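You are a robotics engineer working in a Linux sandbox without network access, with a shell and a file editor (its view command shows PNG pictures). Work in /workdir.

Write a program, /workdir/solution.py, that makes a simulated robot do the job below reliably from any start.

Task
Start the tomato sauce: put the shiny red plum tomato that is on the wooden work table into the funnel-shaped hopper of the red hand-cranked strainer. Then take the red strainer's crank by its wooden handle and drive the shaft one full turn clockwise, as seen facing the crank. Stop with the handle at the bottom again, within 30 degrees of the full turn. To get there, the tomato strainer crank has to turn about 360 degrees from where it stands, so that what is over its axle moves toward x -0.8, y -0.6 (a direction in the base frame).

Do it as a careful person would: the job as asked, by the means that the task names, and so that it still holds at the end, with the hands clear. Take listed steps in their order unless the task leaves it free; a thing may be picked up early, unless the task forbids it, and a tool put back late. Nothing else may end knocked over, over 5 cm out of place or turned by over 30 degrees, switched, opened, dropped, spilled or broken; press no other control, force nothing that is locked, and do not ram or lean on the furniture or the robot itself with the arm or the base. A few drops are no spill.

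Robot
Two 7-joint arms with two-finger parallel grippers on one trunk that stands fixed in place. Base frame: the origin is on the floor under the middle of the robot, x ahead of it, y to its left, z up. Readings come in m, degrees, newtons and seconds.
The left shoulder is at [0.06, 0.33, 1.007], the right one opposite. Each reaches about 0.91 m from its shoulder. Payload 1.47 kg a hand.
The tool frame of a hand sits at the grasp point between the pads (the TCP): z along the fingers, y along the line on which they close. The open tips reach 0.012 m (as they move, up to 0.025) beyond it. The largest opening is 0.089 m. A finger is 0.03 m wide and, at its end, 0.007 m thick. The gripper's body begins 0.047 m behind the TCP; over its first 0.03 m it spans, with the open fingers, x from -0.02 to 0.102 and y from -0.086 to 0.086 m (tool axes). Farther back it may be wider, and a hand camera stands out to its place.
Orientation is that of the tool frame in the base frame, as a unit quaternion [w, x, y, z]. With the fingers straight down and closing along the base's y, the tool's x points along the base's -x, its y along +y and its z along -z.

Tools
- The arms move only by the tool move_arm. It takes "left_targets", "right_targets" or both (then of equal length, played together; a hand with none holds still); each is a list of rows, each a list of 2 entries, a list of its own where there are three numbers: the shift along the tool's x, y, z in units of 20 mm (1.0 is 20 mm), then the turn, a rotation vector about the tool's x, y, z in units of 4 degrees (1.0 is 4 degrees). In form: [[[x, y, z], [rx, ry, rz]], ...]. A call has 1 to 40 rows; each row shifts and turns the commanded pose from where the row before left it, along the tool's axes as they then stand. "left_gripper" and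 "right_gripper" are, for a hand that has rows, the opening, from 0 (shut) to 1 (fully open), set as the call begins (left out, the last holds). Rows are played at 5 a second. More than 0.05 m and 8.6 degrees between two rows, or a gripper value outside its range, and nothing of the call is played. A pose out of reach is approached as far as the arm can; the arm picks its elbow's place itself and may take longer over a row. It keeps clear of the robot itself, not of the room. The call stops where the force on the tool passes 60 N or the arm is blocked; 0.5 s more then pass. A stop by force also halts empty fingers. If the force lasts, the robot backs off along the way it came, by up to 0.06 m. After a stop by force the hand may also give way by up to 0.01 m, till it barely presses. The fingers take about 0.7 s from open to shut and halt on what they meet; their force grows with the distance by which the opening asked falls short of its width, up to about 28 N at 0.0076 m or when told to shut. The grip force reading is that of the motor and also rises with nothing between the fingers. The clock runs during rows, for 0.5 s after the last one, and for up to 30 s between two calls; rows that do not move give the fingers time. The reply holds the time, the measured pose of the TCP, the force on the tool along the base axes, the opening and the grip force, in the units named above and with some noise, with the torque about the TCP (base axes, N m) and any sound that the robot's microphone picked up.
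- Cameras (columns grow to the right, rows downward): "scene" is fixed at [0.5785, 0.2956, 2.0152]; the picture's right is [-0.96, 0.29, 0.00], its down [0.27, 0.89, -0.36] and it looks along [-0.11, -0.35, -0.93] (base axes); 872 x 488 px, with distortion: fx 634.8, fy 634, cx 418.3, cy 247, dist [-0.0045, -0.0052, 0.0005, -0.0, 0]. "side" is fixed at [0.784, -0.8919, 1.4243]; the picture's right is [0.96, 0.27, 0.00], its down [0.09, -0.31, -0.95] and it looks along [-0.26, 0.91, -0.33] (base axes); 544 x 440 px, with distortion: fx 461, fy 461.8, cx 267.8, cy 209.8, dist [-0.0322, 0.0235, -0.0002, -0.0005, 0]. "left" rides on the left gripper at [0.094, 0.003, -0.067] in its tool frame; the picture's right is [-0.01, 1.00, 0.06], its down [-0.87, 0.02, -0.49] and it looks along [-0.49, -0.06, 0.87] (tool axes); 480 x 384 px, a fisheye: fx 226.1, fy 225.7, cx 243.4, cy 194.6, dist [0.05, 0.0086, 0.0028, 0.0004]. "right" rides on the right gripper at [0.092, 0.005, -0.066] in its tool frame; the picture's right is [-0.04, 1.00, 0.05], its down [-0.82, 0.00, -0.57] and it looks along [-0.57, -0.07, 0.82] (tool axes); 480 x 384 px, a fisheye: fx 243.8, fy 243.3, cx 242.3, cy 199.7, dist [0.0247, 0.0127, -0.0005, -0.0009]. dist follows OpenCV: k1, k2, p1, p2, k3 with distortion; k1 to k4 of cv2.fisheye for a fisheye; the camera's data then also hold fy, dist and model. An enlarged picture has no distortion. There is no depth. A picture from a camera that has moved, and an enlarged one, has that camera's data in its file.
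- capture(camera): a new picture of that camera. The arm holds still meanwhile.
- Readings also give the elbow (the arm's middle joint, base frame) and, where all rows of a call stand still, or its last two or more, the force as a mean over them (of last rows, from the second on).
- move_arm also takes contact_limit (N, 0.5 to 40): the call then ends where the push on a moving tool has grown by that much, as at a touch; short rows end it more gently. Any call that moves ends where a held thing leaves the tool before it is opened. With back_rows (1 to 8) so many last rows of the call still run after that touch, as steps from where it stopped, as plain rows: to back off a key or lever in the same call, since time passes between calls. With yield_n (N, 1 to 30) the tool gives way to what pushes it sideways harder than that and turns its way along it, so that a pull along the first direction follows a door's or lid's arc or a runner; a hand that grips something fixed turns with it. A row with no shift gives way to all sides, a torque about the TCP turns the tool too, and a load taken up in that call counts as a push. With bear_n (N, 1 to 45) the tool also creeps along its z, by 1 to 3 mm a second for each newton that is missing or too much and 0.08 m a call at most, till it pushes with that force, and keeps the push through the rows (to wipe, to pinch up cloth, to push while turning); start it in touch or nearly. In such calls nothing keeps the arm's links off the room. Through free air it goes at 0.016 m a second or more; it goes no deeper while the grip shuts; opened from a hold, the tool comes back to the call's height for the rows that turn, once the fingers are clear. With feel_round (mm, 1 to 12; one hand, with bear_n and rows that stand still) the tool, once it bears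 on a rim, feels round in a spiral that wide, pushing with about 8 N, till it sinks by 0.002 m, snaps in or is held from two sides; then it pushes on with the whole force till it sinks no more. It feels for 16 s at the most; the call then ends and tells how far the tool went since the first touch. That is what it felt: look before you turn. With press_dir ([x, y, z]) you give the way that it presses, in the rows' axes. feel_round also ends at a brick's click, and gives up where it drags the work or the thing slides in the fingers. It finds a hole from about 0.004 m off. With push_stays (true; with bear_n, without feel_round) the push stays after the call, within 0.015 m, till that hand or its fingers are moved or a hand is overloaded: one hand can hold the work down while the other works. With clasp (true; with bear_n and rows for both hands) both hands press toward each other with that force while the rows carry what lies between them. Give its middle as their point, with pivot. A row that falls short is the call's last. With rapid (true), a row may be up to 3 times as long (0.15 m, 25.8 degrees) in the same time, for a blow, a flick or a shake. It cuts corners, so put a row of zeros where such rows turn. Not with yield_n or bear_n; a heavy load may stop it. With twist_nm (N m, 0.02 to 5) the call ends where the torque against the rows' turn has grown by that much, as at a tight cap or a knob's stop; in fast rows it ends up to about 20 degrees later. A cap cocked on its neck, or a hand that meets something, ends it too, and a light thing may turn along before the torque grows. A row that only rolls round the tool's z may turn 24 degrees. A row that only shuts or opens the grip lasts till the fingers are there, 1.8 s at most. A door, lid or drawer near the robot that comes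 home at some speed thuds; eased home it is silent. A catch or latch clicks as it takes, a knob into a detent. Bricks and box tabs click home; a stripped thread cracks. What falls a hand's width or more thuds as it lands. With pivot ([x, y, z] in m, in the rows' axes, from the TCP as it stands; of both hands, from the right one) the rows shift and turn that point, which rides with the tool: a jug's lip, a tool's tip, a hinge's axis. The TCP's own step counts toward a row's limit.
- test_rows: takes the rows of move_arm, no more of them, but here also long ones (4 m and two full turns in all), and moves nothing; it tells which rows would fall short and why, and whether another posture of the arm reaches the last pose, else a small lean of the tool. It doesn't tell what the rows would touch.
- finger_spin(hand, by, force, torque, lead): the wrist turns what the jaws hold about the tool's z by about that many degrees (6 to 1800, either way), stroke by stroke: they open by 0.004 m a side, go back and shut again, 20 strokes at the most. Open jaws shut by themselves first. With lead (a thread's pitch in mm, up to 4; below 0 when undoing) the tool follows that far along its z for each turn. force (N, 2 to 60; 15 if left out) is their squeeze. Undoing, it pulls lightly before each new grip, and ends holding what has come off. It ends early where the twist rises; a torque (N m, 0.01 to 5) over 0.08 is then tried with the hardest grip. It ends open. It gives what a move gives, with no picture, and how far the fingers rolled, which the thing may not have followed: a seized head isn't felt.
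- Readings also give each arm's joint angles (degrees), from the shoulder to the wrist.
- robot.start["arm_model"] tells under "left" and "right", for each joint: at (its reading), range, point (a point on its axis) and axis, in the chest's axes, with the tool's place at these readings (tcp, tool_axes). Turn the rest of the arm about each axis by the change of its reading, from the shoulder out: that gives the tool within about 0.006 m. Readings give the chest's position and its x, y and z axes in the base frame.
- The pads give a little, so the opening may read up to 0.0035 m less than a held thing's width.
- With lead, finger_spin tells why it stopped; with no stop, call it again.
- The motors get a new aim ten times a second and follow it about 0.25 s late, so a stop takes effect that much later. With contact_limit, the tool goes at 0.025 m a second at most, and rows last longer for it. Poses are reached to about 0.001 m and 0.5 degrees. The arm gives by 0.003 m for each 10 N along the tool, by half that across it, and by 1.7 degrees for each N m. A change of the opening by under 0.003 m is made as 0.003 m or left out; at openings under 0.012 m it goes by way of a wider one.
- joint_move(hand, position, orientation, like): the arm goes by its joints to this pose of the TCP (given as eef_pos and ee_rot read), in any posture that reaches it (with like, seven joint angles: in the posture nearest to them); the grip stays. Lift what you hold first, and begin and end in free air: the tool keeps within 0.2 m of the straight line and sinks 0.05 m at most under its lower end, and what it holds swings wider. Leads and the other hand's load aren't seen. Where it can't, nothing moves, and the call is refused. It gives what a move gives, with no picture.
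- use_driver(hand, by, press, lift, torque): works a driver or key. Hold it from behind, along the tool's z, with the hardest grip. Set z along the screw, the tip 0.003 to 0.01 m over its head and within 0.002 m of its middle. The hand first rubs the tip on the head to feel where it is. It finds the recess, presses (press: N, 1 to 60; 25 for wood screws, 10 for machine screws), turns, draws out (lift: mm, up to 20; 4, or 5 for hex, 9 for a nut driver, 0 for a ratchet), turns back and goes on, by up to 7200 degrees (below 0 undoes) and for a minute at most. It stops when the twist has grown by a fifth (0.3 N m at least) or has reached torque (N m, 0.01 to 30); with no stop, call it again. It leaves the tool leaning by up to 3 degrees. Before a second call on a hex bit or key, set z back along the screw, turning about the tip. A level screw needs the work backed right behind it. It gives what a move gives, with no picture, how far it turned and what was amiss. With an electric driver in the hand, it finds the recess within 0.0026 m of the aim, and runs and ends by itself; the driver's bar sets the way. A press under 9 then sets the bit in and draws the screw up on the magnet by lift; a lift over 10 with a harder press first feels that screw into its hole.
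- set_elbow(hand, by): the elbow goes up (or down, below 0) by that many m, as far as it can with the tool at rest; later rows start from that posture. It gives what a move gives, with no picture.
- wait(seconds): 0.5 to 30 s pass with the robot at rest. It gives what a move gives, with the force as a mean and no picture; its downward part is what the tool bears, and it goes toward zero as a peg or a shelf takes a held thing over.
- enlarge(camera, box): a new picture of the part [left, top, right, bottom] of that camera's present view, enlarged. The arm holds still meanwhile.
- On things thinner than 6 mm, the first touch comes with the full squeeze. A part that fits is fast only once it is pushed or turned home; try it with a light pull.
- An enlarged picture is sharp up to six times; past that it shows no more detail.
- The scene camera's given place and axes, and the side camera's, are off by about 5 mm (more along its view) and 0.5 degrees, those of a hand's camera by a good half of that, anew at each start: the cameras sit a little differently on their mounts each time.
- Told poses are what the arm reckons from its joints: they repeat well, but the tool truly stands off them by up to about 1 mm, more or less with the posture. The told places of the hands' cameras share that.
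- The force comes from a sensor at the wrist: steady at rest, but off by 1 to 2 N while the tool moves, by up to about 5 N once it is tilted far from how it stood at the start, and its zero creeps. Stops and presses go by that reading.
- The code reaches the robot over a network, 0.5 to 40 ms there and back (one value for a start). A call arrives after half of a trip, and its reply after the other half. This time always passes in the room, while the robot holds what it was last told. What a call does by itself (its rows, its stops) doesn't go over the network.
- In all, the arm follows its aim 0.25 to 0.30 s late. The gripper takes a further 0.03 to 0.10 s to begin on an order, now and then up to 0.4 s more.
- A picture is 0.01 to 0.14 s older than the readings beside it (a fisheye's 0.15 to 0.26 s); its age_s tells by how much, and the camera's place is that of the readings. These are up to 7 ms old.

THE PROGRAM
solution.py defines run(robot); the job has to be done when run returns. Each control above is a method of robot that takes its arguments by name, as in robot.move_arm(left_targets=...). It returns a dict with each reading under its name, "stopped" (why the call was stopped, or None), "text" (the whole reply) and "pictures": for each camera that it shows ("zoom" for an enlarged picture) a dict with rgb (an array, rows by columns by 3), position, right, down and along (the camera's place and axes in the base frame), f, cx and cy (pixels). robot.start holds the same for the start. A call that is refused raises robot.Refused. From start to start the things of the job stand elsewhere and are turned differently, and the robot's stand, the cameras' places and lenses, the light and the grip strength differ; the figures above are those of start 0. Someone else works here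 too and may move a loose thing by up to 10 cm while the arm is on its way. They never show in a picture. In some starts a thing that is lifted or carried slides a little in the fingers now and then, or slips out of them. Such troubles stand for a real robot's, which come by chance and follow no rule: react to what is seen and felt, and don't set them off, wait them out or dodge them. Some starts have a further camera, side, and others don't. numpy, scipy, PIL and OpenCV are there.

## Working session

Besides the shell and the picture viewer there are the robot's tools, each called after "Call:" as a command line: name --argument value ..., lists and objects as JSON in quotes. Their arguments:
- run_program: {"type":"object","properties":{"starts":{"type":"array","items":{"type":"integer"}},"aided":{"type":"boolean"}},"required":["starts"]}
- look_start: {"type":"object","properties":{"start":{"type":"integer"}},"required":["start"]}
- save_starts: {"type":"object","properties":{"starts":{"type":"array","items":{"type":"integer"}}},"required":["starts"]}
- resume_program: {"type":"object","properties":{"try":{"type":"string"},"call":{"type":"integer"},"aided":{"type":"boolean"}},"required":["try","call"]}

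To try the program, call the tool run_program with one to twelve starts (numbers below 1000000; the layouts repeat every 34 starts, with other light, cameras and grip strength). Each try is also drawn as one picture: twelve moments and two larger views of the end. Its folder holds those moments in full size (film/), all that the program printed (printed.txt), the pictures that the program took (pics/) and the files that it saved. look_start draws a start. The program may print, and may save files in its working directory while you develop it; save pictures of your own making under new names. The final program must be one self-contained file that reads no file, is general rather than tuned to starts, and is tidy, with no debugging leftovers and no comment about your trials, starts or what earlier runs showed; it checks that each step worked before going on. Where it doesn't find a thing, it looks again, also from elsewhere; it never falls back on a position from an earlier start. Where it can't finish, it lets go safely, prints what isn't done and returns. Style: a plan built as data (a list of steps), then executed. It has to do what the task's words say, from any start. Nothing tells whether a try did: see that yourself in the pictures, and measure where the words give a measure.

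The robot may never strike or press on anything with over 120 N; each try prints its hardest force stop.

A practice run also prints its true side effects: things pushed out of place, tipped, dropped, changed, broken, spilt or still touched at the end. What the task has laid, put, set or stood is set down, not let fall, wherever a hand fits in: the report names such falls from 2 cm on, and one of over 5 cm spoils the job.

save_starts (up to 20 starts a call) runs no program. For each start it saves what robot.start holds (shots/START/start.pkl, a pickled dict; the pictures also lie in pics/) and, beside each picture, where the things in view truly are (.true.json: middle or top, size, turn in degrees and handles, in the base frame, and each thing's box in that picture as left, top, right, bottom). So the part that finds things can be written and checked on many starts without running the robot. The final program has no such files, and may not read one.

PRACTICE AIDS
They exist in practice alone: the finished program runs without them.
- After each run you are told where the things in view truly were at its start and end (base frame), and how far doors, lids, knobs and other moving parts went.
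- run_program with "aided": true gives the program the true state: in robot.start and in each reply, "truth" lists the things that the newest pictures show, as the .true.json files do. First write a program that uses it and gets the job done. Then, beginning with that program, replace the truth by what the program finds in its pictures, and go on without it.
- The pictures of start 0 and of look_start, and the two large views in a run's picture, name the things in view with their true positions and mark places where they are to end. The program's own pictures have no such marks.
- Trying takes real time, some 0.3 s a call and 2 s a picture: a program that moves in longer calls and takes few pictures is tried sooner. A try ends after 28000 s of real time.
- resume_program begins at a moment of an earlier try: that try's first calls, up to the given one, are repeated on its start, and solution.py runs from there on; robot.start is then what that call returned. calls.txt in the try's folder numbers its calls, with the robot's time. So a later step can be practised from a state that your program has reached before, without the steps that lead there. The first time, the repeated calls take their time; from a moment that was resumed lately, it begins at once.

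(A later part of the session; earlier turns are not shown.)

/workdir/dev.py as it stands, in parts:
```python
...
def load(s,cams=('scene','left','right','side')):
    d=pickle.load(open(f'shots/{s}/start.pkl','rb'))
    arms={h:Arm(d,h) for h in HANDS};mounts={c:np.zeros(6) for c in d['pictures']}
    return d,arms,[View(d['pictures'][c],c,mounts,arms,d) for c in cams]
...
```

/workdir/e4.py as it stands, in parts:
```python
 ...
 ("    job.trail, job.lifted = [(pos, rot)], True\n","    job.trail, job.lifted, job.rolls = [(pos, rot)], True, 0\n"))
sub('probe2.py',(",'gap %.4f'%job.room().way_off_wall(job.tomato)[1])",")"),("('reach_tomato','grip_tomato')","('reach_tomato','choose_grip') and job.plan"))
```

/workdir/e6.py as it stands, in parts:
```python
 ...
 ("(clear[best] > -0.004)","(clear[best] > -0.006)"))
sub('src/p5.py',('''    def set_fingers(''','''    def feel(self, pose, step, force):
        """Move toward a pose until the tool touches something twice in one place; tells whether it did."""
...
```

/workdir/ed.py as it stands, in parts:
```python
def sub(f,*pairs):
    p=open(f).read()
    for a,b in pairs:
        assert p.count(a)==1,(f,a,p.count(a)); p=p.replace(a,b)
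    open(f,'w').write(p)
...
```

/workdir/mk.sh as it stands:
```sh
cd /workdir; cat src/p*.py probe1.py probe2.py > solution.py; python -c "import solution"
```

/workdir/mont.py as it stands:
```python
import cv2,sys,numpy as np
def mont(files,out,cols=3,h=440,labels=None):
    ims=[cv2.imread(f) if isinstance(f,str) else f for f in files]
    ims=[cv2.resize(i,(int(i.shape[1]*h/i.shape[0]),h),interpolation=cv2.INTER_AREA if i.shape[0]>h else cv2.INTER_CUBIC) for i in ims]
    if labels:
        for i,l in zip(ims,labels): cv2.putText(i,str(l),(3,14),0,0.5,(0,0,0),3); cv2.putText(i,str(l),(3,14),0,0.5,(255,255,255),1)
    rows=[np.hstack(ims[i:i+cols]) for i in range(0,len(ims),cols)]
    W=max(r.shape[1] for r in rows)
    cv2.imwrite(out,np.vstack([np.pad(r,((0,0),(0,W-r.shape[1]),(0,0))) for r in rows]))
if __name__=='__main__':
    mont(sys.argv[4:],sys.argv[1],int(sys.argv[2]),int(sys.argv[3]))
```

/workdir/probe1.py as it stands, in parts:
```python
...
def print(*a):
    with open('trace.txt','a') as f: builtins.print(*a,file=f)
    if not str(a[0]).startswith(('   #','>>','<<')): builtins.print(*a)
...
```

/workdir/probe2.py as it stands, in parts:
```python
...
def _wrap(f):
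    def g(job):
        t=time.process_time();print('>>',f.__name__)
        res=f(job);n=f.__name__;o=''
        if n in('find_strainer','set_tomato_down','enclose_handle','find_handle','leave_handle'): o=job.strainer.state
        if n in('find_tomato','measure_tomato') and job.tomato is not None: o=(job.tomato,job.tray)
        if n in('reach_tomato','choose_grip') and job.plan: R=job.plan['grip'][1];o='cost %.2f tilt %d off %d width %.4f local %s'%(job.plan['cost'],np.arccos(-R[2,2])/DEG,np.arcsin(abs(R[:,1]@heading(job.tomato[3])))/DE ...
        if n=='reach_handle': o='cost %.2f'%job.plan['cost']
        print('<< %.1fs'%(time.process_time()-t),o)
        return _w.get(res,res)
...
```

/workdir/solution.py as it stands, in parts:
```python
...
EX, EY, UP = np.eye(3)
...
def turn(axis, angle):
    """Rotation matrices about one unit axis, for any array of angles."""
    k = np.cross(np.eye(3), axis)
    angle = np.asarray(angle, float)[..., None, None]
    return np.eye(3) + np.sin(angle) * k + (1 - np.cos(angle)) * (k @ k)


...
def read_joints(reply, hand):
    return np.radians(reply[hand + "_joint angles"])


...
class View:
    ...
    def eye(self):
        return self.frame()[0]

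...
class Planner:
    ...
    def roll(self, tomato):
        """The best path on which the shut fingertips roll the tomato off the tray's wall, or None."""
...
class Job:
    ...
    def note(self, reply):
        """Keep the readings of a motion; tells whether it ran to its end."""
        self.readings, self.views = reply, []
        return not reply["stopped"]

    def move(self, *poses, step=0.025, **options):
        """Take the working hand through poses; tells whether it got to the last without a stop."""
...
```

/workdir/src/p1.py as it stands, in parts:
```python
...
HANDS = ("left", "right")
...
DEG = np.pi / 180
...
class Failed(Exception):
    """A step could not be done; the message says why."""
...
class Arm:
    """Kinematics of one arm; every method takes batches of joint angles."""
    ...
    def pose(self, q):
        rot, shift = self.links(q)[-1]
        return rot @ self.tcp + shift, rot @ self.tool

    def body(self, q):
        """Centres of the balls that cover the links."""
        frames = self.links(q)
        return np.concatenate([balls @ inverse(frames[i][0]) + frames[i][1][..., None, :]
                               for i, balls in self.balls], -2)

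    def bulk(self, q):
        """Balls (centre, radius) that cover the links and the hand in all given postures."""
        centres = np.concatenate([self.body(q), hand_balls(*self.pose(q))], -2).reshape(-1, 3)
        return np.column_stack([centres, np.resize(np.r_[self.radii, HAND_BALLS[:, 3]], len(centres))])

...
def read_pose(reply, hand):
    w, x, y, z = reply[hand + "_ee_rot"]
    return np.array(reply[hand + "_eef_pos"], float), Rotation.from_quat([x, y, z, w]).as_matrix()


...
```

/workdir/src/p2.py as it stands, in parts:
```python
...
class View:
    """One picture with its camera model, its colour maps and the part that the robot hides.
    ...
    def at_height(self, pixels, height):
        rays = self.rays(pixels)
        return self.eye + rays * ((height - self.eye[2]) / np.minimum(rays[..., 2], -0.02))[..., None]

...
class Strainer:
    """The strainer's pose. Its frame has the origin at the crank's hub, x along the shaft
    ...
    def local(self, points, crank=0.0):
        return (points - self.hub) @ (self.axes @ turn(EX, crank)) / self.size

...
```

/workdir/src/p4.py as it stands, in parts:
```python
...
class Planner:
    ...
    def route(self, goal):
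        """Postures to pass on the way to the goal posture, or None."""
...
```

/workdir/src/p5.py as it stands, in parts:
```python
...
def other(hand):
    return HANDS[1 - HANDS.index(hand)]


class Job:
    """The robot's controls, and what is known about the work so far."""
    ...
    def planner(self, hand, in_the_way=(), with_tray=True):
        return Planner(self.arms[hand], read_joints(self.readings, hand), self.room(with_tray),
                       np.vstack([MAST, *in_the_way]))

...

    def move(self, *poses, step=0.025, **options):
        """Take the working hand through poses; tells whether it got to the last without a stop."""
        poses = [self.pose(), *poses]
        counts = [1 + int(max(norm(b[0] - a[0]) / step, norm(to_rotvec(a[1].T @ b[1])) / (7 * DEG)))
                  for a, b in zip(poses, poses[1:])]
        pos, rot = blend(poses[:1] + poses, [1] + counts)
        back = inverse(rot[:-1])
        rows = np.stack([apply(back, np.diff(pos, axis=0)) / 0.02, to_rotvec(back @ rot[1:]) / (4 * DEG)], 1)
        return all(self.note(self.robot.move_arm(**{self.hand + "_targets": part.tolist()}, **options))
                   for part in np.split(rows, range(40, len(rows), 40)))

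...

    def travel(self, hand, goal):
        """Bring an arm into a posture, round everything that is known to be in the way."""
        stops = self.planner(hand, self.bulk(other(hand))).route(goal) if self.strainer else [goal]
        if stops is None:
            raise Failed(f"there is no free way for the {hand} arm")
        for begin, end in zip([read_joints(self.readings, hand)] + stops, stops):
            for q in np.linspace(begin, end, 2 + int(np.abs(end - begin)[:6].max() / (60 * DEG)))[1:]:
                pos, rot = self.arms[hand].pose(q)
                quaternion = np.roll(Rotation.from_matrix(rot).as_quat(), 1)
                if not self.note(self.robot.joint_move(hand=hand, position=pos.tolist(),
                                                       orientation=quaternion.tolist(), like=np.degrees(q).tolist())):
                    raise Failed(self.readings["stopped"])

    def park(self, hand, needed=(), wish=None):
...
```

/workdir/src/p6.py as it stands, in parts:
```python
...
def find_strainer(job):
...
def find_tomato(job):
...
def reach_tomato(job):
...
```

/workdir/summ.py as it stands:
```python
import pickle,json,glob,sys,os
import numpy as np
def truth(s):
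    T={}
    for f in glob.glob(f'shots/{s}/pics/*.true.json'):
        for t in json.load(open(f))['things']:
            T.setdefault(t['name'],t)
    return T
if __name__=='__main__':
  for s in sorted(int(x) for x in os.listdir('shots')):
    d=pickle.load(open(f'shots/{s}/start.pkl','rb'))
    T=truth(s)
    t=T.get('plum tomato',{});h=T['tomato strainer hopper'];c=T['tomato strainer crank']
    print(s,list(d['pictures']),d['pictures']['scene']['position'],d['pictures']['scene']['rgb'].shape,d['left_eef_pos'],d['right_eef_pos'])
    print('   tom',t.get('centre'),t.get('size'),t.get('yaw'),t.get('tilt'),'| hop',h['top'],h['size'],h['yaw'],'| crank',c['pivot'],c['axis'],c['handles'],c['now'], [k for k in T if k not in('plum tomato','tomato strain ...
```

```bash
cd /workdir && cat src/p3.py; cat ed.py tr.py st.py dev.py; ls runs | tail -30
```

```text
# ---------------------------------------------------------------- loose things on the table

TOMATO_RADIUS, TOMATO_HALF_LENGTH = 0.020, 0.0275
TRAY_FLOOR, TRAY_HEIGHT, TRAY_WALL = 0.003, 0.035, 0.004
BOWL_RADIUS, BOWL_HEIGHT = 0.103, 0.094
TALLEST = 0.46
EGG = rings(0, *[(TOMATO_HALF_LENGTH * np.cos(a), TOMATO_RADIUS * np.sin(a)) for a in np.linspace(0, np.pi, 17)])


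def tomato_body(state):
    """state: middle of the thickest part (3), yaw and pitch of the long axis, size, taper."""
    egg = EGG * (1 + state[6] * np.outer(EGG[:, 0] / TOMATO_HALF_LENGTH, [0, 1, 1])) - state[6] * TOMATO_HALF_LENGTH * EX
    return state[:3] + state[5] * egg @ (turn(UP, state[3]) @ turn(EY, state[4])).T


def tray_body(state):
    """The space within the tray's walls. state: middle of its underside (3), yaw, half length, half width."""
    corners = grid([-state[4], state[4]], [-state[5], state[5]], [0, TRAY_HEIGHT])
    return state[:3] + corners @ turn(UP, state[3]).T


def bowl_body(state):
    """state: middle of the foot (3), size."""
    return state[:3] + state[3] * rings(2, (0, 0.05), (0.045, 0.088), (BOWL_HEIGHT, BOWL_RADIUS), count=36)


def fit_body(body, guess, play, views, tint, tolerances):
    """Fit a convex body to the edges of a colour; gives its state and the share of its outline found."""
    guess, play = np.array(guess, float), np.array(play)
    state = guess
    for tolerance in tolerances:
        planes, offsets, shown = [], [], 0
        for view in views:
            pixels, normals = view.rim(outline(body(state), view.eye, 0.003))
            span = max(2.0, tolerance * view.pixels_per_metre(state[:3]))
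            target, found = view.edges(pixels, normals, span, tint(view))
            rays = view.rays(target)
            plane = unit(np.cross(rays, view.rays(target + normals[:, ::-1] * [1, -1])) + 1e-12)[found]
            planes.append(plane)
            offsets.append(plane @ view.eye)
            shown += np.sum(view.sample(view.free, pixels) > 0.9)
        planes, offsets = np.vstack(planes), np.concatenate(offsets)

        def misfit(x):
            off = ((planes @ body(x).T).max(1) - offsets) / (0.3 * tolerance)
            return np.r_[(x - guess) / play, 0.6 * np.sign(off) * np.sqrt(np.log1p(off ** 2))]

        state = least_squares(misfit, state, x_scale=play, max_nfev=10).x
    return state, len(planes) / max(shown, 30)


def patches(mask, least=25):
    """Pixel lists of the connected patches of a mask, with their holes filled."""
    labels, count = ndimage.label(ndimage.binary_fill_holes(ndimage.binary_opening(mask)))
    sizes = np.bincount(labels.ravel())
    return [np.argwhere(labels == i)[:, ::-1].astype(float) for i in range(1, count + 1) if sizes[i] >= least]


def tomato_guesses(view, strainer):
    """Red patches of a tomato's size, shape and isolation, as (score, state)."""
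    height = strainer.table + TRAY_FLOOR + TOMATO_RADIUS
    red = (view.red > 0.33) & ~view.cover(strainer.bodies()[:len(RED_PARTS)], 2)
    guesses = []
    for pixels in patches(red):
        middle = view.at_height(pixels.mean(0), height)
        spread = np.linalg.eigvalsh(np.cov((view.rays(pixels) * norm(middle - view.eye)).T))
        narrow, long = 2 * np.sqrt(np.abs(spread[1:]))
        if not (0.012 < narrow < 0.029 and 0.018 < long < 0.04) or norm(middle - strainer.hopper) > 0.95:
            continue
        around = view.project(middle + rings(2, (0, 0.042), (0, 0.052)))
        score = (min(np.median(view.sample(view.red, pixels)), 0.9)
                 + view.sample(view.red < -0.25, around).mean() - 3 * view.sample(red, around).mean())
        axis = np.linalg.eigh(np.cov(view.at_height(pixels, height)[:, :2].T))[1][:, 1]
        if score > 0.45 and strainer.local(middle)[0] > -0.03:
            guesses.append((score, np.r_[middle, np.arctan2(axis[1], axis[0]), 0, 1, 0]))
    return guesses


def fit_tomato(guess, views):
    """The tomato's state, or None if the pictures don't bear the guess out."""
    play = [0.02, 0.02, 0.001 if len(views) == 1 else 0.008, 1, 0.2, 0.06, 0.15]
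    state, share = fit_body(tomato_body, guess, play, views, lambda view: view.red - 0.15, (0.012, 0.006, 0.003))
    return state if share > 0.6 and 0.8 < state[5] < 1.25 else None


def hopper_filling(view, strainer):
    """The largest share of a tomato's outline, redder within, that shows on the hopper's floor."""
    if unit(view.eye - strainer.hopper)[2] < 0.8:
        return 0.0
    redness = np.log((view.rgb[..., 0] + 12) / (view.rgb[..., 1] + 12))
    inset, offsets, shares = 0.003 * view.pixels_per_metre(strainer.hopper), np.linspace(-0.015, 0.015, 11), []
    for x, y, yaw in grid(offsets, offsets, np.arange(0, 180, 30) * DEG):
        body = tomato_body(np.r_[strainer.hopper + [x, y, TOMATO_RADIUS], yaw, 0, 1, 0])
        pixels, normals = view.rim(outline(body, view.eye))
        core = (pixels + pixels.mean(0)) / 2
        deep, inner, outer = view.sample(redness, np.stack([core, pixels - inset * normals, pixels + inset * normals]))
        shares.append(np.mean((inner > outer + 0.08) & (deep > outer) & (view.sample(view.free, pixels) > 0.9)))
    return max(shares)


def find_tray(view, table, near):
    """The green tray close to a point, or None."""
    trays = []
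    for pixels in patches(view.red < -0.25, 100):
        foot, rim = (cv2.convexHull(np.float32(1000 * view.at_height(pixels, table + z)[:, :2]))
                     for z in (0, TRAY_HEIGHT))
        area, common = cv2.intersectConvexConvex(foot, rim)
        middle, size, angle = cv2.minAreaRect((common if area > 0 else rim) / 1000)
        if 0.065 < min(size) and max(size) < 0.28 and norm(middle - near[:2]) < 0.25:
            guess = np.r_[middle, table, angle * DEG, np.array(size) / 2]
            trays.append(fit_body(tray_body, guess, [0.02, 0.02, 1e-4, 0.2, 0.01, 0.01], [view],
                                  lambda view: -view.red, (0.015, 0.008, 0.004)))
    return max(trays, key=lambda tray: tray[1])[0] if trays else None


def find_bowl(views, strainer):
    """The yellow bowl near the strainer's outlet, or None."""
    feet = strainer.world(grid(np.arange(0.15, 0.48, 0.01), np.arange(-0.2, 0.2, 0.01), [-AXLE_HEIGHT]))
    score = 0
    for view in views:
        usable = view.free & (np.abs(view.red) < 0.25) & ~view.cover(strainer.bodies())
        inner, outer = (view.project(feet[:, None] + rings(2, (BOWL_HEIGHT, k * BOWL_RADIUS))) for k in (0.85, 1.15))
        step = np.clip(view.sample(view.yellow, inner) - view.sample(np.maximum(view.yellow, 0.6), outer), -0.5, 0.5)
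        score = score + np.sum(step * view.sample(usable, inner), 1)
    state, share = fit_body(bowl_body, np.r_[feet[np.argmax(score)], 1], [0.02, 0.02, 1e-4, 0.06], views,
                            lambda view: view.yellow * (np.abs(view.red) < 0.3) - 0.5, (0.02, 0.01, 0.005))
    return state if share > 0.2 else None


def find_posts(views, strainer, known):
    """Tops of whatever else stands tall on the table.

    Each spot of the table counts as taken up to the height at which some camera sees bare wood past it.
    The highest camera tells where the table ends.
    """
    along, across = np.arange(0, 0.9, 0.02), np.arange(-0.5, 1.0, 0.02)
    heights = np.arange(0, TALLEST, 0.02)
    points = strainer.world(grid(along, across, heights - AXLE_HEIGHT)).reshape(len(along), len(across), -1, 3)
    bare, seen = np.zeros(points.shape[:3], bool), np.zeros(points.shape[:2], bool)
    for view in sorted(views, key=lambda view: view.eye[2]):
        red, green, blue = np.moveaxis(view.rgb, -1, 0)
        wood = view.free & (np.abs(view.red) < 0.2) & (green > 1.25 * blue + 8) & (red > 0.3 * np.percentile(red, 95))
        inland = view.sample(cv2.distanceTransform(np.uint8(wood), cv2.DIST_L2, 5), view.project(points))
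        bare |= inland > 0.014 * view.pixels_per_metre(points)
        shown = view.sample(view.free & ~view.cover(known), view.project(points[..., 0, :])) > 0.9
        seen |= shown
    for axis, inside in ((0, np.argmin(np.abs(across - 0.15))), (1, len(along) // 3)):
        table = ((inland[..., 0] > 0) & shown).sum(axis) + 1 > 0.25 * shown.sum(axis)
        table[:inside] |= axis == 1
        stretches = ndimage.label(table)[0]
        seen &= np.expand_dims(ndimage.binary_erosion(stretches == stretches[inside], iterations=2, border_value=1), axis)
    taken = np.logical_and.accumulate(~bare, -1)
    tops = (points[..., 0, :] + 0.02 * taken.sum(-1)[..., None] * UP)[seen & taken[..., 4]]
    return apart_from(tops, known)


def apart_from(tops, bodies):
    """The tops that don't belong to these bodies."""
    for body in bodies:
        hull = cv2.convexHull(np.float32(body[:, :2]))
        tops = tops[[cv2.pointPolygonTest(hull, tuple(top[:2]), True) < -0.05 for top in tops]]
    return tops


def sub(f,*pairs):
    p=open(f).read()
    for a,b in pairs:
        assert p.count(a)==1,(f,a,p.count(a)); p=p.replace(a,b)
    open(f,'w').write(p)
def between(f,a,b,new):
    p=open(f).read();i=p.index(a);j=p.index(b,i) if b else len(p)
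    open(f,'w').write(p[:i]+new+p[j:])
import sys,re
t=open(sys.argv[1]+'/trace.txt').read().split('\n')
a=sys.argv[2] if len(sys.argv)>2 else ''
n=int(sys.argv[3]) if len(sys.argv)>3 else 999
i=[k for k,l in enumerate(t) if a in l][int(sys.argv[4]) if len(sys.argv)>4 else 0]
for l in t[i:i+n]:
    l=re.sub(r"stopped in row (\d+) \(\w+ hand\): the force on the tool changed.*",r"TOUCH\1",l)
    l=re.sub(r"[',\[\]{}:]|array|centre|np.float64|\w+_gripper|contact_|move_ ","",l);l=re.sub(r"(?<![\d])0\.(\d)",r".\1",l)
    if not re.fullmatch(r"<< [\d.]+s\s*",l): print(' '.join(l.split())[:200])
import sys,re,glob,numpy as np
for d in sorted(glob.glob(f'runs/{sys.argv[1]}_*')):
    t=open(d+'/trace.txt').read();step='';g=[];F={}
    for l in t.split('\n'):
        if l.startswith('>>'): step=l[3:]
        m=re.search(r'F \[(.*?)\] o (\S+) (\S+)',l)
        if m:
            F[step]=max(F.get(step,0),np.linalg.norm(eval(m[1])))
            if step in('grip_tomato','carry_tomato','set_tomato_down'): g.append(float(m[3]))
    print(d[9:],'rolls',t.count('>> roll'),'maxgrip',max(g,default=0),'left',t.count('left the tool'),'refused',t.count('REFUSED'),{k[:9]:round(float(v)) for k,v in F.items() if v>3})
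import glob,pickle,os,time,json
exec(''.join(open(f).read() for f in sorted(glob.glob('/workdir/src/p*.py'))))
from summ import truth
from mont import mont
ALL=sorted(int(x) for x in os.listdir('shots'))
def load(s,cams=('scene','left','right','side')):
    d=pickle.load(open(f'shots/{s}/start.pkl','rb'))
    arms={h:Arm(d,h) for h in HANDS};mounts={c:np.zeros(6) for c in d['pictures']}
    return d,arms,[View(d['pictures'][c],c,mounts,arms,d) for c in cams]
def true_strainer(s):
    T=truth(s%34);c=T['tomato strainer crank'];a=np.array(T['tomato strainer hopper']['top'])-c['handles'][0]
    a=unit(a*[1,1,0])+2*unit(np.array(c['axis']))
    return Strainer(np.r_[c['pivot'],np.arctan2(a[1],a[0]),0,1])
def draw(v,S,tol=0.003,size=440,half=0.2):
    c=v.project(S.world(np.array([.08,0,-.03])));h=half*v.pixels_per_metre(S.hub);k=size/2/h
    M=np.array([[k,0,size/2-k*c[0]],[0,k,size/2-k*c[1]]])
    im=v.rgb[...,::-1].copy();im[~v.free]=im[~v.free]*.6+[90,40,0]
    o=cv2.warpAffine(np.uint8(im.clip(0,255)),M,(size,size),flags=cv2.INTER_CUBIC)
    rows=S.match(v,tol)
    for r in rows:
        u=M@np.r_[v.project(S.world(r[:3],S.crank*r[3])),1]
        cv2.circle(o,tuple(np.int32(u.round())),1,(0,255,0) if r[8] else (255,0,255),-1)
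    return o
np.set_printoptions(suppress=True,linewidth=200,precision=4)
def loadrun(d):
    L=pickle.load(open(d+'/log.pkl','rb'));arms={h:Arm(L['start'],h) for h in HANDS}
    def view(i):
        n,cam,data,rd,tr=L['shots'][i];v=View(data,cam,L['mounts'],arms,rd);v.raw=data['rgb'];v.truth={t['name']:t for t in tr or []};v.n=n;v.readings=rd;return v
    return L,Strainer(L['S']),view
def crop(v,P,half,bodies=(),size=400,img=None):
    c=v.project(P);h=half*v.pixels_per_metre(P);k=size/2/h
    M=np.array([[k,0,size/2-k*c[0]],[0,k,size/2-k*c[1]]])
    o=cv2.warpAffine(np.uint8((v.rgb[...,::-1] if img is None else img).clip(0,255)),M,(size,size),flags=cv2.INTER_CUBIC)
    for b in bodies:
        for p in v.project(outline(b,v.eye,.004)): cv2.circle(o,tuple(np.int32((M@np.r_[p,1]).round())),1,(255,0,255),-1)
    return o
013_start2
013_start26
013_start28
013_start7
014_start2
015_start2
016_start205
016_start207
016_start208
016_start209
016_start210
016_start212
016_start214
016_start216
016_start217
016_start218
016_start219
016_start220
017_start221
017_start222
017_start223
017_start224
017_start225
017_start226
017_start227
017_start231
017_start233
017_start234
017_start235
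017_start236
```

```bash
cd /workdir && cat runs/017_start221/trace.txt | cut -c1-260 | head -40; cat runs/017_start221/calls.txt | cut -c1-400 | head; cat t9.py
```

```text
>> find_strainer
<< 5.6s [0.4686 0.1153 1.0367 5.4645 0.0029 0.9992]
>> find_tomato
<< 0.2s (array([ 0.8834, -0.3204,  0.8848,  2.526 ,  0.1071,  1.0353, -0.0065]), array([ 0.8543, -0.3406,  0.8618,  0.7322,  0.0803,  0.0602]))
>> reach_tomato
   # 1 joint_move REFUSED it found no way there; nothing moved
Could not reach over the tomato: it found no way there; nothing moved
>> find_tomato
<< 0.2s (array([ 0.8834, -0.3204,  0.8848,  2.526 ,  0.1071,  1.0353, -0.0065]), array([ 0.8543, -0.3406,  0.8618,  0.7322,  0.0803,  0.0602]))
>> reach_tomato
   # 2 joint_move REFUSED it found no way there; nothing moved
Could not reach over the tomato: it found no way there; nothing moved
>> find_tomato
<< 0.2s (array([ 0.8834, -0.3204,  0.8848,  2.526 ,  0.1071,  1.0353, -0.0065]), array([ 0.8543, -0.3406,  0.8618,  0.7322,  0.0803,  0.0602]))
>> reach_tomato
   # 3 joint_move REFUSED it found no way there; nothing moved
Could not reach over the tomato: it found no way there; nothing moved
>> find_tomato
<< 0.2s (array([ 0.8834, -0.3204,  0.8848,  2.526 ,  0.1071,  1.0353, -0.0065]), array([ 0.8543, -0.3406,  0.8618,  0.7322,  0.0803,  0.0602]))
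>> reach_tomato
   # 4 joint_move REFUSED it found no way there; nothing moved
Could not reach over the tomato: it found no way there; nothing moved
Not done: reach over the tomato; measure the tomato; choose a grip; roll the tomato off the tray's wall; grip the tomato; carry the tomato to the hopper; set the tomato down in the hopper; see the tomato lie in the hopper; find the handle; reach for the handle
from dev import *
import sys
cache=pickle.load(open('fits.pkl','rb'))
for s in map(int,sys.argv[1:]):
    d,arms,V=load(s,('scene','left','right'))
    S=Strainer(cache[s][0]);V[0].mounts.update(cache[s][1]);v=V[0]
    if s==7: print('mast',v.at_height(np.array([186,155])*v.shape[0]/380,.745))
    tom=fit_tomato(max(tomato_guesses(v,S),key=lambda g:g[0])[1],[v]);tray=find_tray(v,S.table,tom);bowl=find_bowl(V,S)
    B=[f(x) for f,x in ((bowl_body,bowl),) if x is not None]+S.bodies()
    posts=apart_from(find_posts(V,S,B),[tray_body(tray)]);room=Room(S,posts,None,bowl,tom)
    t=time.time();PL={h:Planner(arms[h],read_joints(d,h),room) for h in HANDS}
    P={h:PL[h].pick(tom,.1) for h in HANDS};t1=time.time()
    C={h:None for h in HANDS};t2=time.time()
    f=lambda P:' '.join('%.1f'%p['cost'] if p else '-' for p in P.values())
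    o=f'{s} post {room.from_posts(S.world(np.array([[.117,.3,.1]])))[0]:.2f} pick {f(P)}'
    h=min(HANDS,key=lambda h:P[h]['cost'] if P[h] else 1e9);p=P[h]
    if p:
        R=p['grip'][1];o+=' roll %d pitch %d off %d deep %.0f q4 %d lean %d'%(np.arcsin(R[2,1])/DEG,np.arcsin(R[2,0])/DEG,np.arcsin(abs(R[:,1]@heading(tom[3])))/DEG,1e3*(tom[:3]-p['grip'][0])@R[:,2],p['posture'][3]/DEG,np.arccos(-p['drop'][1][2,2])/DEG+.1)
    h=min(HANDS,key=lambda h:C[h]['cost'] if C[h] else 1e9);c=C[h];o+=f' | crank {f(C)}'
    if c: R=S.axes.T@arms[h].pose(c['posture'])[1];o+=' lean %d roll %d %s'%(np.arcsin(R[0,2])/DEG+.1,np.arctan2(R[1,2],-R[2,2])/DEG,'out' if R[0,0]<0 else 'in')
    print(' '.join(o.split()),'%.0f %.0fs'%(t1-t,t2-t1),flush=True)cat: runs/017_start221/calls.txt: No such file or directory
```

```bash
cd /workdir && export OMP_NUM_THREADS=1 OPENBLAS_NUM_THREADS=1 && python - <<'E'
from ed import *
sub('probe2.py',("and job.plan: R=","and job.plan and 'grip' in job.plan: R="))
E
cat > t18.py <<'E'
from dev import *
import sys
L=pickle.load(open(sys.argv[1]+'/log.pkl','rb'))
class R:
    start=L['start']
    class Refused(Exception): pass
    def joint_move(s,**k):
        print(k['hand'],np.array(k['position']),np.array(k['like']),'from',s.start[k['hand']+'_joint angles'])
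        raise s.Refused()
job=Job(R())
find_strainer(job);find_tomato(job)
try: reach_tomato(job)
except R.Refused: pass
print(job.hand,job.plan['posture']/DEG,job.arms[job.hand].pose(job.plan['posture']))
for h in HANDS: print(h,job.arms[h].low/DEG,job.arms[h].high/DEG)
print(job.planner(job.hand,job.bulk(other(job.hand))).route(job.plan['posture']))
E
python t18.py runs/017_start221
```

```text
right [ 0.5932 -0.5497  1.3312] [-18.93    14.5056   7.1914  48.7481 -22.5102  89.3823  94.0845] from [-40.1, -12.0, -3.2, 65.0, -0.8, 127.0, 136.3]
right [  3.5169  53.378    8.9501  48.7318 -42.2072  53.4807  60.6192] (array([ 0.8632, -0.3061,  0.981 ]), array([[ 0.6254, -0.5774,  0.5248],
       [-0.4423, -0.8164, -0.3712],
       [ 0.6428, -0.    , -0.766 ]]))
left [-175. -116. -175.   -3. -175.  -95. -175.] [175. 118. 175. 181. 175. 178. 175.]
right [-175. -116. -175.   -3. -175.  -95. -175.] [175. 118. 175. 181. 175. 178. 175.]
[array([-0.3304,  0.2532,  0.1255,  0.8508, -0.3929,  1.56  ,  1.6421]), array([ 0.0614,  0.9316,  0.1562,  0.8505, -0.7367,  0.9334,  1.058 ])]
```

Call:
look_start --start 221

```text
t: 0.0
left_eef_pos: [0.2984, 0.1164, 1.3262]
left_ee_rot: [0.0, 0.0, 1.0, 0.0]
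left_ft_force: [0.0, 0.0, 0.0]
left_torque: [0.0, 0.0, 0.0]
left_opening: 0.0888
left_grip_force: 0.1
left_joint angles: [40.7, -6.7, 0.9, 59.5, 0.1, 127.2, -138.3]
left_elbow: [0.073, 0.318, 1.3039]
right_eef_pos: [0.2692, -0.5362, 1.3256]
right_ee_rot: [0.0, 0.0, 1.0, 0.0]
right_ft_force: [0.0, 0.0, 0.0]
right_torque: [0.0, 0.0, 0.0]
right_opening: 0.0888
right_grip_force: 0.3
right_joint angles: [-40.1, -12.0, -3.2, 65.0, -0.8, 127.0, 136.3]
right_elbow: [0.051, -0.3259, 1.304]
chest position: [-0.0, -0.0001, 1.007]
chest axes: [[1.0, 0.0001, 0.0], [-0.0001, 1.0, 0.0], [0.0, 0.0, 1.0]]
pictures: runs/018_start221/pics/000_scene.png, runs/018_start221/pics/000_right.png, runs/018_start221/pics/000_left.png, runs/018_start221/pics/000_side.png
```

View /workdir/runs/018_start221/pics/000_scene.png

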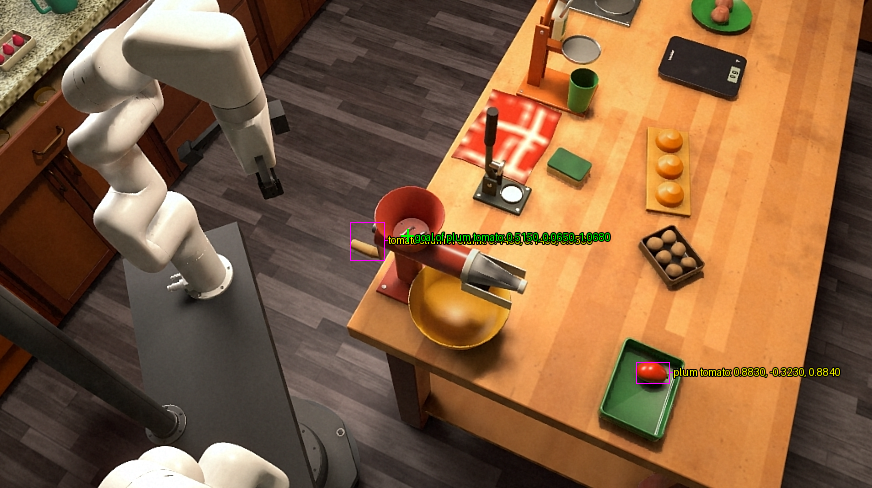

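View /workdir/runs/018_start221/pics/000_side.png

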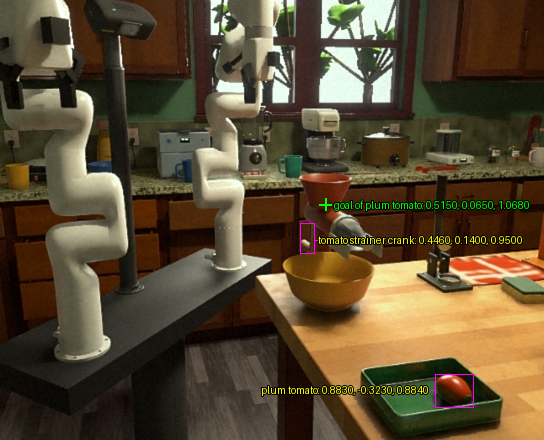

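```bash
cd /workdir && cat runs/018_start221/pics/000_side.json runs/018_start221/pics/000_scene.json; ls runs/017_start221 runs/017_start221/*/ | head -40
```

```text
{"position": [0.9378, -1.0666, 1.3348], "right": [0.8808, 0.4735, 0.0], "down": [0.1112, -0.2069, -0.972], "along": [-0.4603, 0.8561, -0.2349], "f": 487.4, "cx": 260.7, "cy": 213.4, "fy": 486.4, "dist": [0.0257, -0.0101, 0.0008, 0.0004, 0], "model": "radial", "age_s": 0.092}{"position": [0.336, -0.5544, 2.1292], "right": [0.926, -0.3775, 0.0], "down": [-0.3246, -0.7963, -0.5103], "along": [0.1927, 0.4726, -0.86], "f": 634.8, "cx": 441.8, "cy": 240.9, "fy": 635.0, "dist": [-0.0562, 0.0106, 0.0009, 0.0013, 0], "model": "radial", "age_s": 0.094}runs/017_start221:
film
film.png
log.pkl
pics
printed.txt
solution.py
trace.txt

runs/017_start221/film/:
00_0s.png
01_0s.png
02_9s.png
03_9s.png
04_9s.png
05_9s.png
06_16s.png
07_16s.png
08_16s.png
09_16s.png
10_19s.png
11_19s.png

runs/017_start221/pics/:
000_left.json
000_left.png
000_right.json
000_right.png
000_scene.json
000_scene.png
000_side.json
000_side.png
```

```bash
cd /workdir && cat > probe5.py <<'E'
def run(robot):
    np.set_printoptions(suppress=True,linewidth=200,precision=4)
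    job=Job(robot)
    def jm(hand,q,like=True,tag=''):
        pos,rot=job.arms[hand].pose(q)
        k=dict(like=np.degrees(q).tolist()) if like else {}
        try:
            r=robot.joint_move(hand=hand,position=pos.tolist(),orientation=np.roll(Rotation.from_matrix(rot).as_quat(),1).tolist(),**k)
            job.note(r);print(tag,'ok',pos,r[hand+'_joint angles'],r['stopped'],r['t']);return True
        except robot.Refused as e:
            print(tag,'refused',pos,q/DEG,e);return False
    # look toward the place with the left camera
    job.hand='left';pos,rot=job.pose()
    job.move((pos+[0.03,0,0.12],turn(UP,-1.0)@turn(EY,-1.2)@rot))
    robot.capture(camera='left')
    q0=read_joints(robot.start,'right');q1=np.radians([-18.93,14.5056,7.1914,48.7481,-22.5102,89.3823,94.0845]);q2=np.radians([3.5169,53.378,8.9501,48.7318,-42.2072,53.4807,60.6192])
    for tag,q,like in [('via',q1,True),('via nolike',q1,False),('3/4',q0+.75*(q1-q0),True),('1/2',q0+.5*(q1-q0),True),('1/4',q0+.25*(q1-q0),True),('mid',(q0+q2)/2,True),('q1 only',q0+np.eye(7)[0]*.3,True)]:
        if jm('right',q,like,tag): jm('right',q0,True,'   back')
E
cat src/p*.py probe5.py > solution.py
```

```text
(no output)
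```

Call:
run_program --starts '[221]'

```text
start 221: the program ran to its end; ended at 18 s after 14 calls; force stops 0; side effects: none; picture: runs/019_start221/film.png
truly, at the start (base frame, m): plum tomato middle [0.883, -0.323, 0.884], turned -133.0 degrees; tomato strainer hopper top [0.515, 0.065, 1.068], turned 43.0 degrees; tomato strainer crank middle [0.446, 0.14, 0.95], turned to 0.0 degrees (shut 0.0, open 360.0)
truly, at the end (base frame, m): plum tomato middle [0.883, -0.323, 0.884], turned -133.0 degrees; tomato strainer hopper top [0.515, 0.065, 1.068], turned 43.0 degrees; tomato strainer crank middle [0.446, 0.14, 0.95], turned to 0.0 degrees (shut 0.0, open 360.0)
truly, parts that move: tomato strainer crank turns from 0 (shut) to 360 (open) degrees: 0 at the start, 0 to 0 on the way, 0 at the end
via refused [ 0.5932 -0.5497  1.3312] [-18.93    14.5056   7.1914  48.7481 -22.5102  89.3823  94.0845] it found no way there; nothing moved
via nolike refused [ 0.5932 -0.5497  1.3312] [-18.93    14.5056   7.1914  48.7481 -22.5102  89.3823  94.0845] it found no way there; nothing moved
3/4 ok [ 0.509  -0.574   1.3299] [-26.7, 8.3, 7.8, 52.1, -17.8, 99.4, 105.0] None 4.6
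   back ok [ 0.269  -0.5361  1.3255] [-37.8, -12.4, -4.9, 65.4, -1.1, 126.7, 136.8] None 6.0
1/2 ok [ 0.4245 -0.579   1.3281] [-29.7, 1.5, 2.3, 56.5, -11.8, 108.4, 115.1] None 7.1
   back ok [ 0.269  -0.5361  1.3255] [-36.6, -12.4, -5.6, 65.4, -1.5, 126.7, 137.0] None 8.4
1/4 ok [ 0.3434 -0.5657  1.3264] [-32.8, -5.4, -2.4, 61.1, -6.3, 117.6, 126.1] None 9.4
   back ok [ 0.269  -0.5361  1.3255] [-36.2, -12.1, -5.8, 65.1, -1.7, 126.9, 137.2] None 11.1
mid ok [ 0.6059 -0.5801  1.2022] [-19.8, 20.8, 5.3, 57.0, -22.6, 90.4, 99.2] None 12.7
   back ok [ 0.269  -0.5361  1.3255] [-39.1, -12.5, -3.9, 65.7, -0.9, 126.3, 136.4] None 14.2
q1 only ok [ 0.3205 -0.4652  1.3255] [-23.7, -12.1, -2.7, 65.1, -0.8, 127.0, 136.2] None 16.0
   back ok [ 0.269  -0.5361  1.3255] [-38.9, -12.1, -3.9, 65.0, -1.0, 127.0, 136.6] None 17.8
```

```bash
cd /workdir && ls runs/019_start221/pics && python - <<'E'
import cv2,glob,numpy as np
f=sorted(glob.glob('runs/019_start221/pics/*left.png'))[-1]
cv2.imwrite('pics/a.png',cv2.resize(cv2.imread(f),None,fx=1.8,fy=1.8))
E
```

```text
000_left.json
000_left.png
000_right.json
000_right.png
000_scene.json
000_scene.png
000_side.json
000_side.png
002_left.json
002_left.png
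```

View /workdir/pics/a.png

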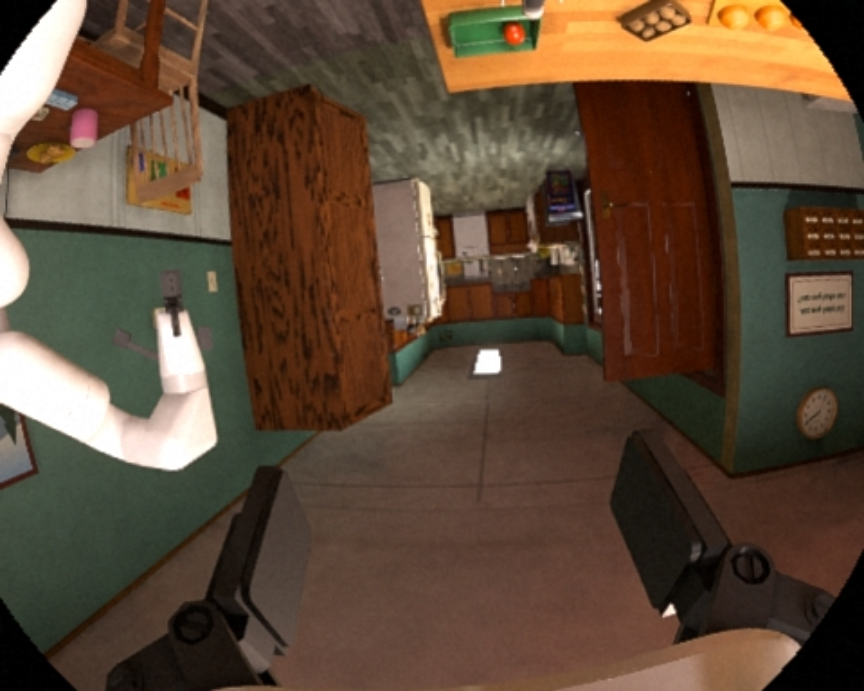

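```bash
cd /workdir && export OMP_NUM_THREADS=1 && cat > t19.py <<'E'
from dev import *
from PIL import Image
L=pickle.load(open('runs/017_start221/log.pkl','rb'));arms={h:Arm(L['start'],h) for h in HANDS}
d=json.load(open('runs/019_start221/pics/002_left.json'));d['rgb']=np.array(Image.open('runs/019_start221/pics/002_left.png').convert('RGB'))
v=View(d,'left',{'left':np.zeros(6)},arms,L['start'])
P=v.at_height(np.array([[305,88],[232,108],[365,118]])/1.8,0.0);print(P,v.eye)
S=Strainer(L['S']);print(S.local(P))
a=arms['right'];q0=read_joints(L['start'],'right');q1=np.radians([-18.93,14.5056,7.1914,48.7481,-22.5102,89.3823,94.0845])
print(a.pose(np.linspace(q0,q1,6))[0]); print(a.body(q1))
E
python t19.py
```

```text
[[ 1.1177 -2.2879  0.    ]
 [ 0.693  -2.6278  0.    ]
 [ 1.7275 -2.6737  0.    ]] [0.2768 0.1931 1.3896]
[[ 2.2002 -1.1687 -1.0375]
 [ 2.1583 -1.7115 -1.0375]
 [ 2.8991 -0.9868 -1.0375]]
[[ 0.269  -0.5361  1.3255]
 [ 0.3279 -0.561   1.3261]
 [ 0.3914 -0.5758  1.3273]
 [ 0.4581 -0.5793  1.3288]
 [ 0.526  -0.5707  1.3303]
 [ 0.5932 -0.5497  1.3312]]
[[ 0.06   -0.3301  0.807 ]
 [ 0.06   -0.3301  0.907 ]
 [ 0.06   -0.3301  1.007 ]
 [ 0.0827 -0.2639  1.007 ]
 [ 0.0958 -0.2683  1.0602]
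 [ 0.1088 -0.2728  1.1135]
 [ 0.0885 -0.3398  1.1232]
 [ 0.1003 -0.3439  1.1716]
 [ 0.1122 -0.3479  1.22  ]
 [ 0.1793 -0.3641  1.2776]
 [ 0.1648 -0.4325  1.2754]
 [ 0.1822 -0.4379  1.328 ]
 [ 0.2181 -0.4423  1.3898]
 [ 0.2403 -0.3808  1.3964]
 [ 0.3099 -0.3967  1.4325]
 [ 0.3407 -0.4373  1.466 ]
 [ 0.3825 -0.4541  1.4915]
 [ 0.4244 -0.4709  1.517 ]
 [ 0.4426 -0.427   1.5014]
 [ 0.5084 -0.4417  1.5363]
 [ 0.5349 -0.4754  1.4723]
 [ 0.5211 -0.4579  1.5056]]
```

```bash
cd /workdir && export OMP_NUM_THREADS=1 && python - <<'E'
from ed import *
sub('src/p5.py',
('''    def move(self, *poses, step=0.025, **options):
        """Take the working hand through poses; tells whether it got to the last without a stop."""
        poses = [self.pose(), *poses]
''','''    def move(self, *poses, hand=None, step=0.025, **options):
        """Take a hand, by default the working one, through poses; tells whether it got there without a stop."""
        hand = hand or self.hand
        poses = [read_pose(self.readings, hand), *poses]
'''),
('''move_arm(**{self.hand + "_targets": part.tolist()}, **options))''','''move_arm(**{hand + "_targets": part.tolist()}, **options))'''),
('''                pos, rot = self.arms[hand].pose(q)
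                quaternion = np.roll(Rotation.from_matrix(rot).as_quat(), 1)
                if not self.note(self.robot.joint_move(hand=hand, position=pos.tolist(),
                                                       orientation=quaternion.tolist(), like=np.degrees(q).tolist())):
                    raise Failed(self.readings["stopped"])
''','''                if not self.take_posture(hand, q):
                    raise Failed(self.readings["stopped"])
'''),
('''    def travel(self, hand, goal):''','''    def take_posture(self, hand, q):
        """Go to a near posture by the joints or, where that is refused, slowly along the same way by rows."""
        pos, rot = self.arms[hand].pose(np.linspace(read_joints(self.readings, hand), q, 6)[1:])
        try:
            return self.note(self.robot.joint_move(
                hand=hand, position=pos[-1].tolist(), like=np.degrees(q).tolist(),
                orientation=np.roll(Rotation.from_matrix(rot[-1]).as_quat(), 1).tolist()))
        except self.robot.Refused:
            return self.move(*zip(pos, rot), hand=hand, contact_limit=12)

    def travel(self, hand, goal):'''))
E
sh mk.sh
```

```text
(no output)
```

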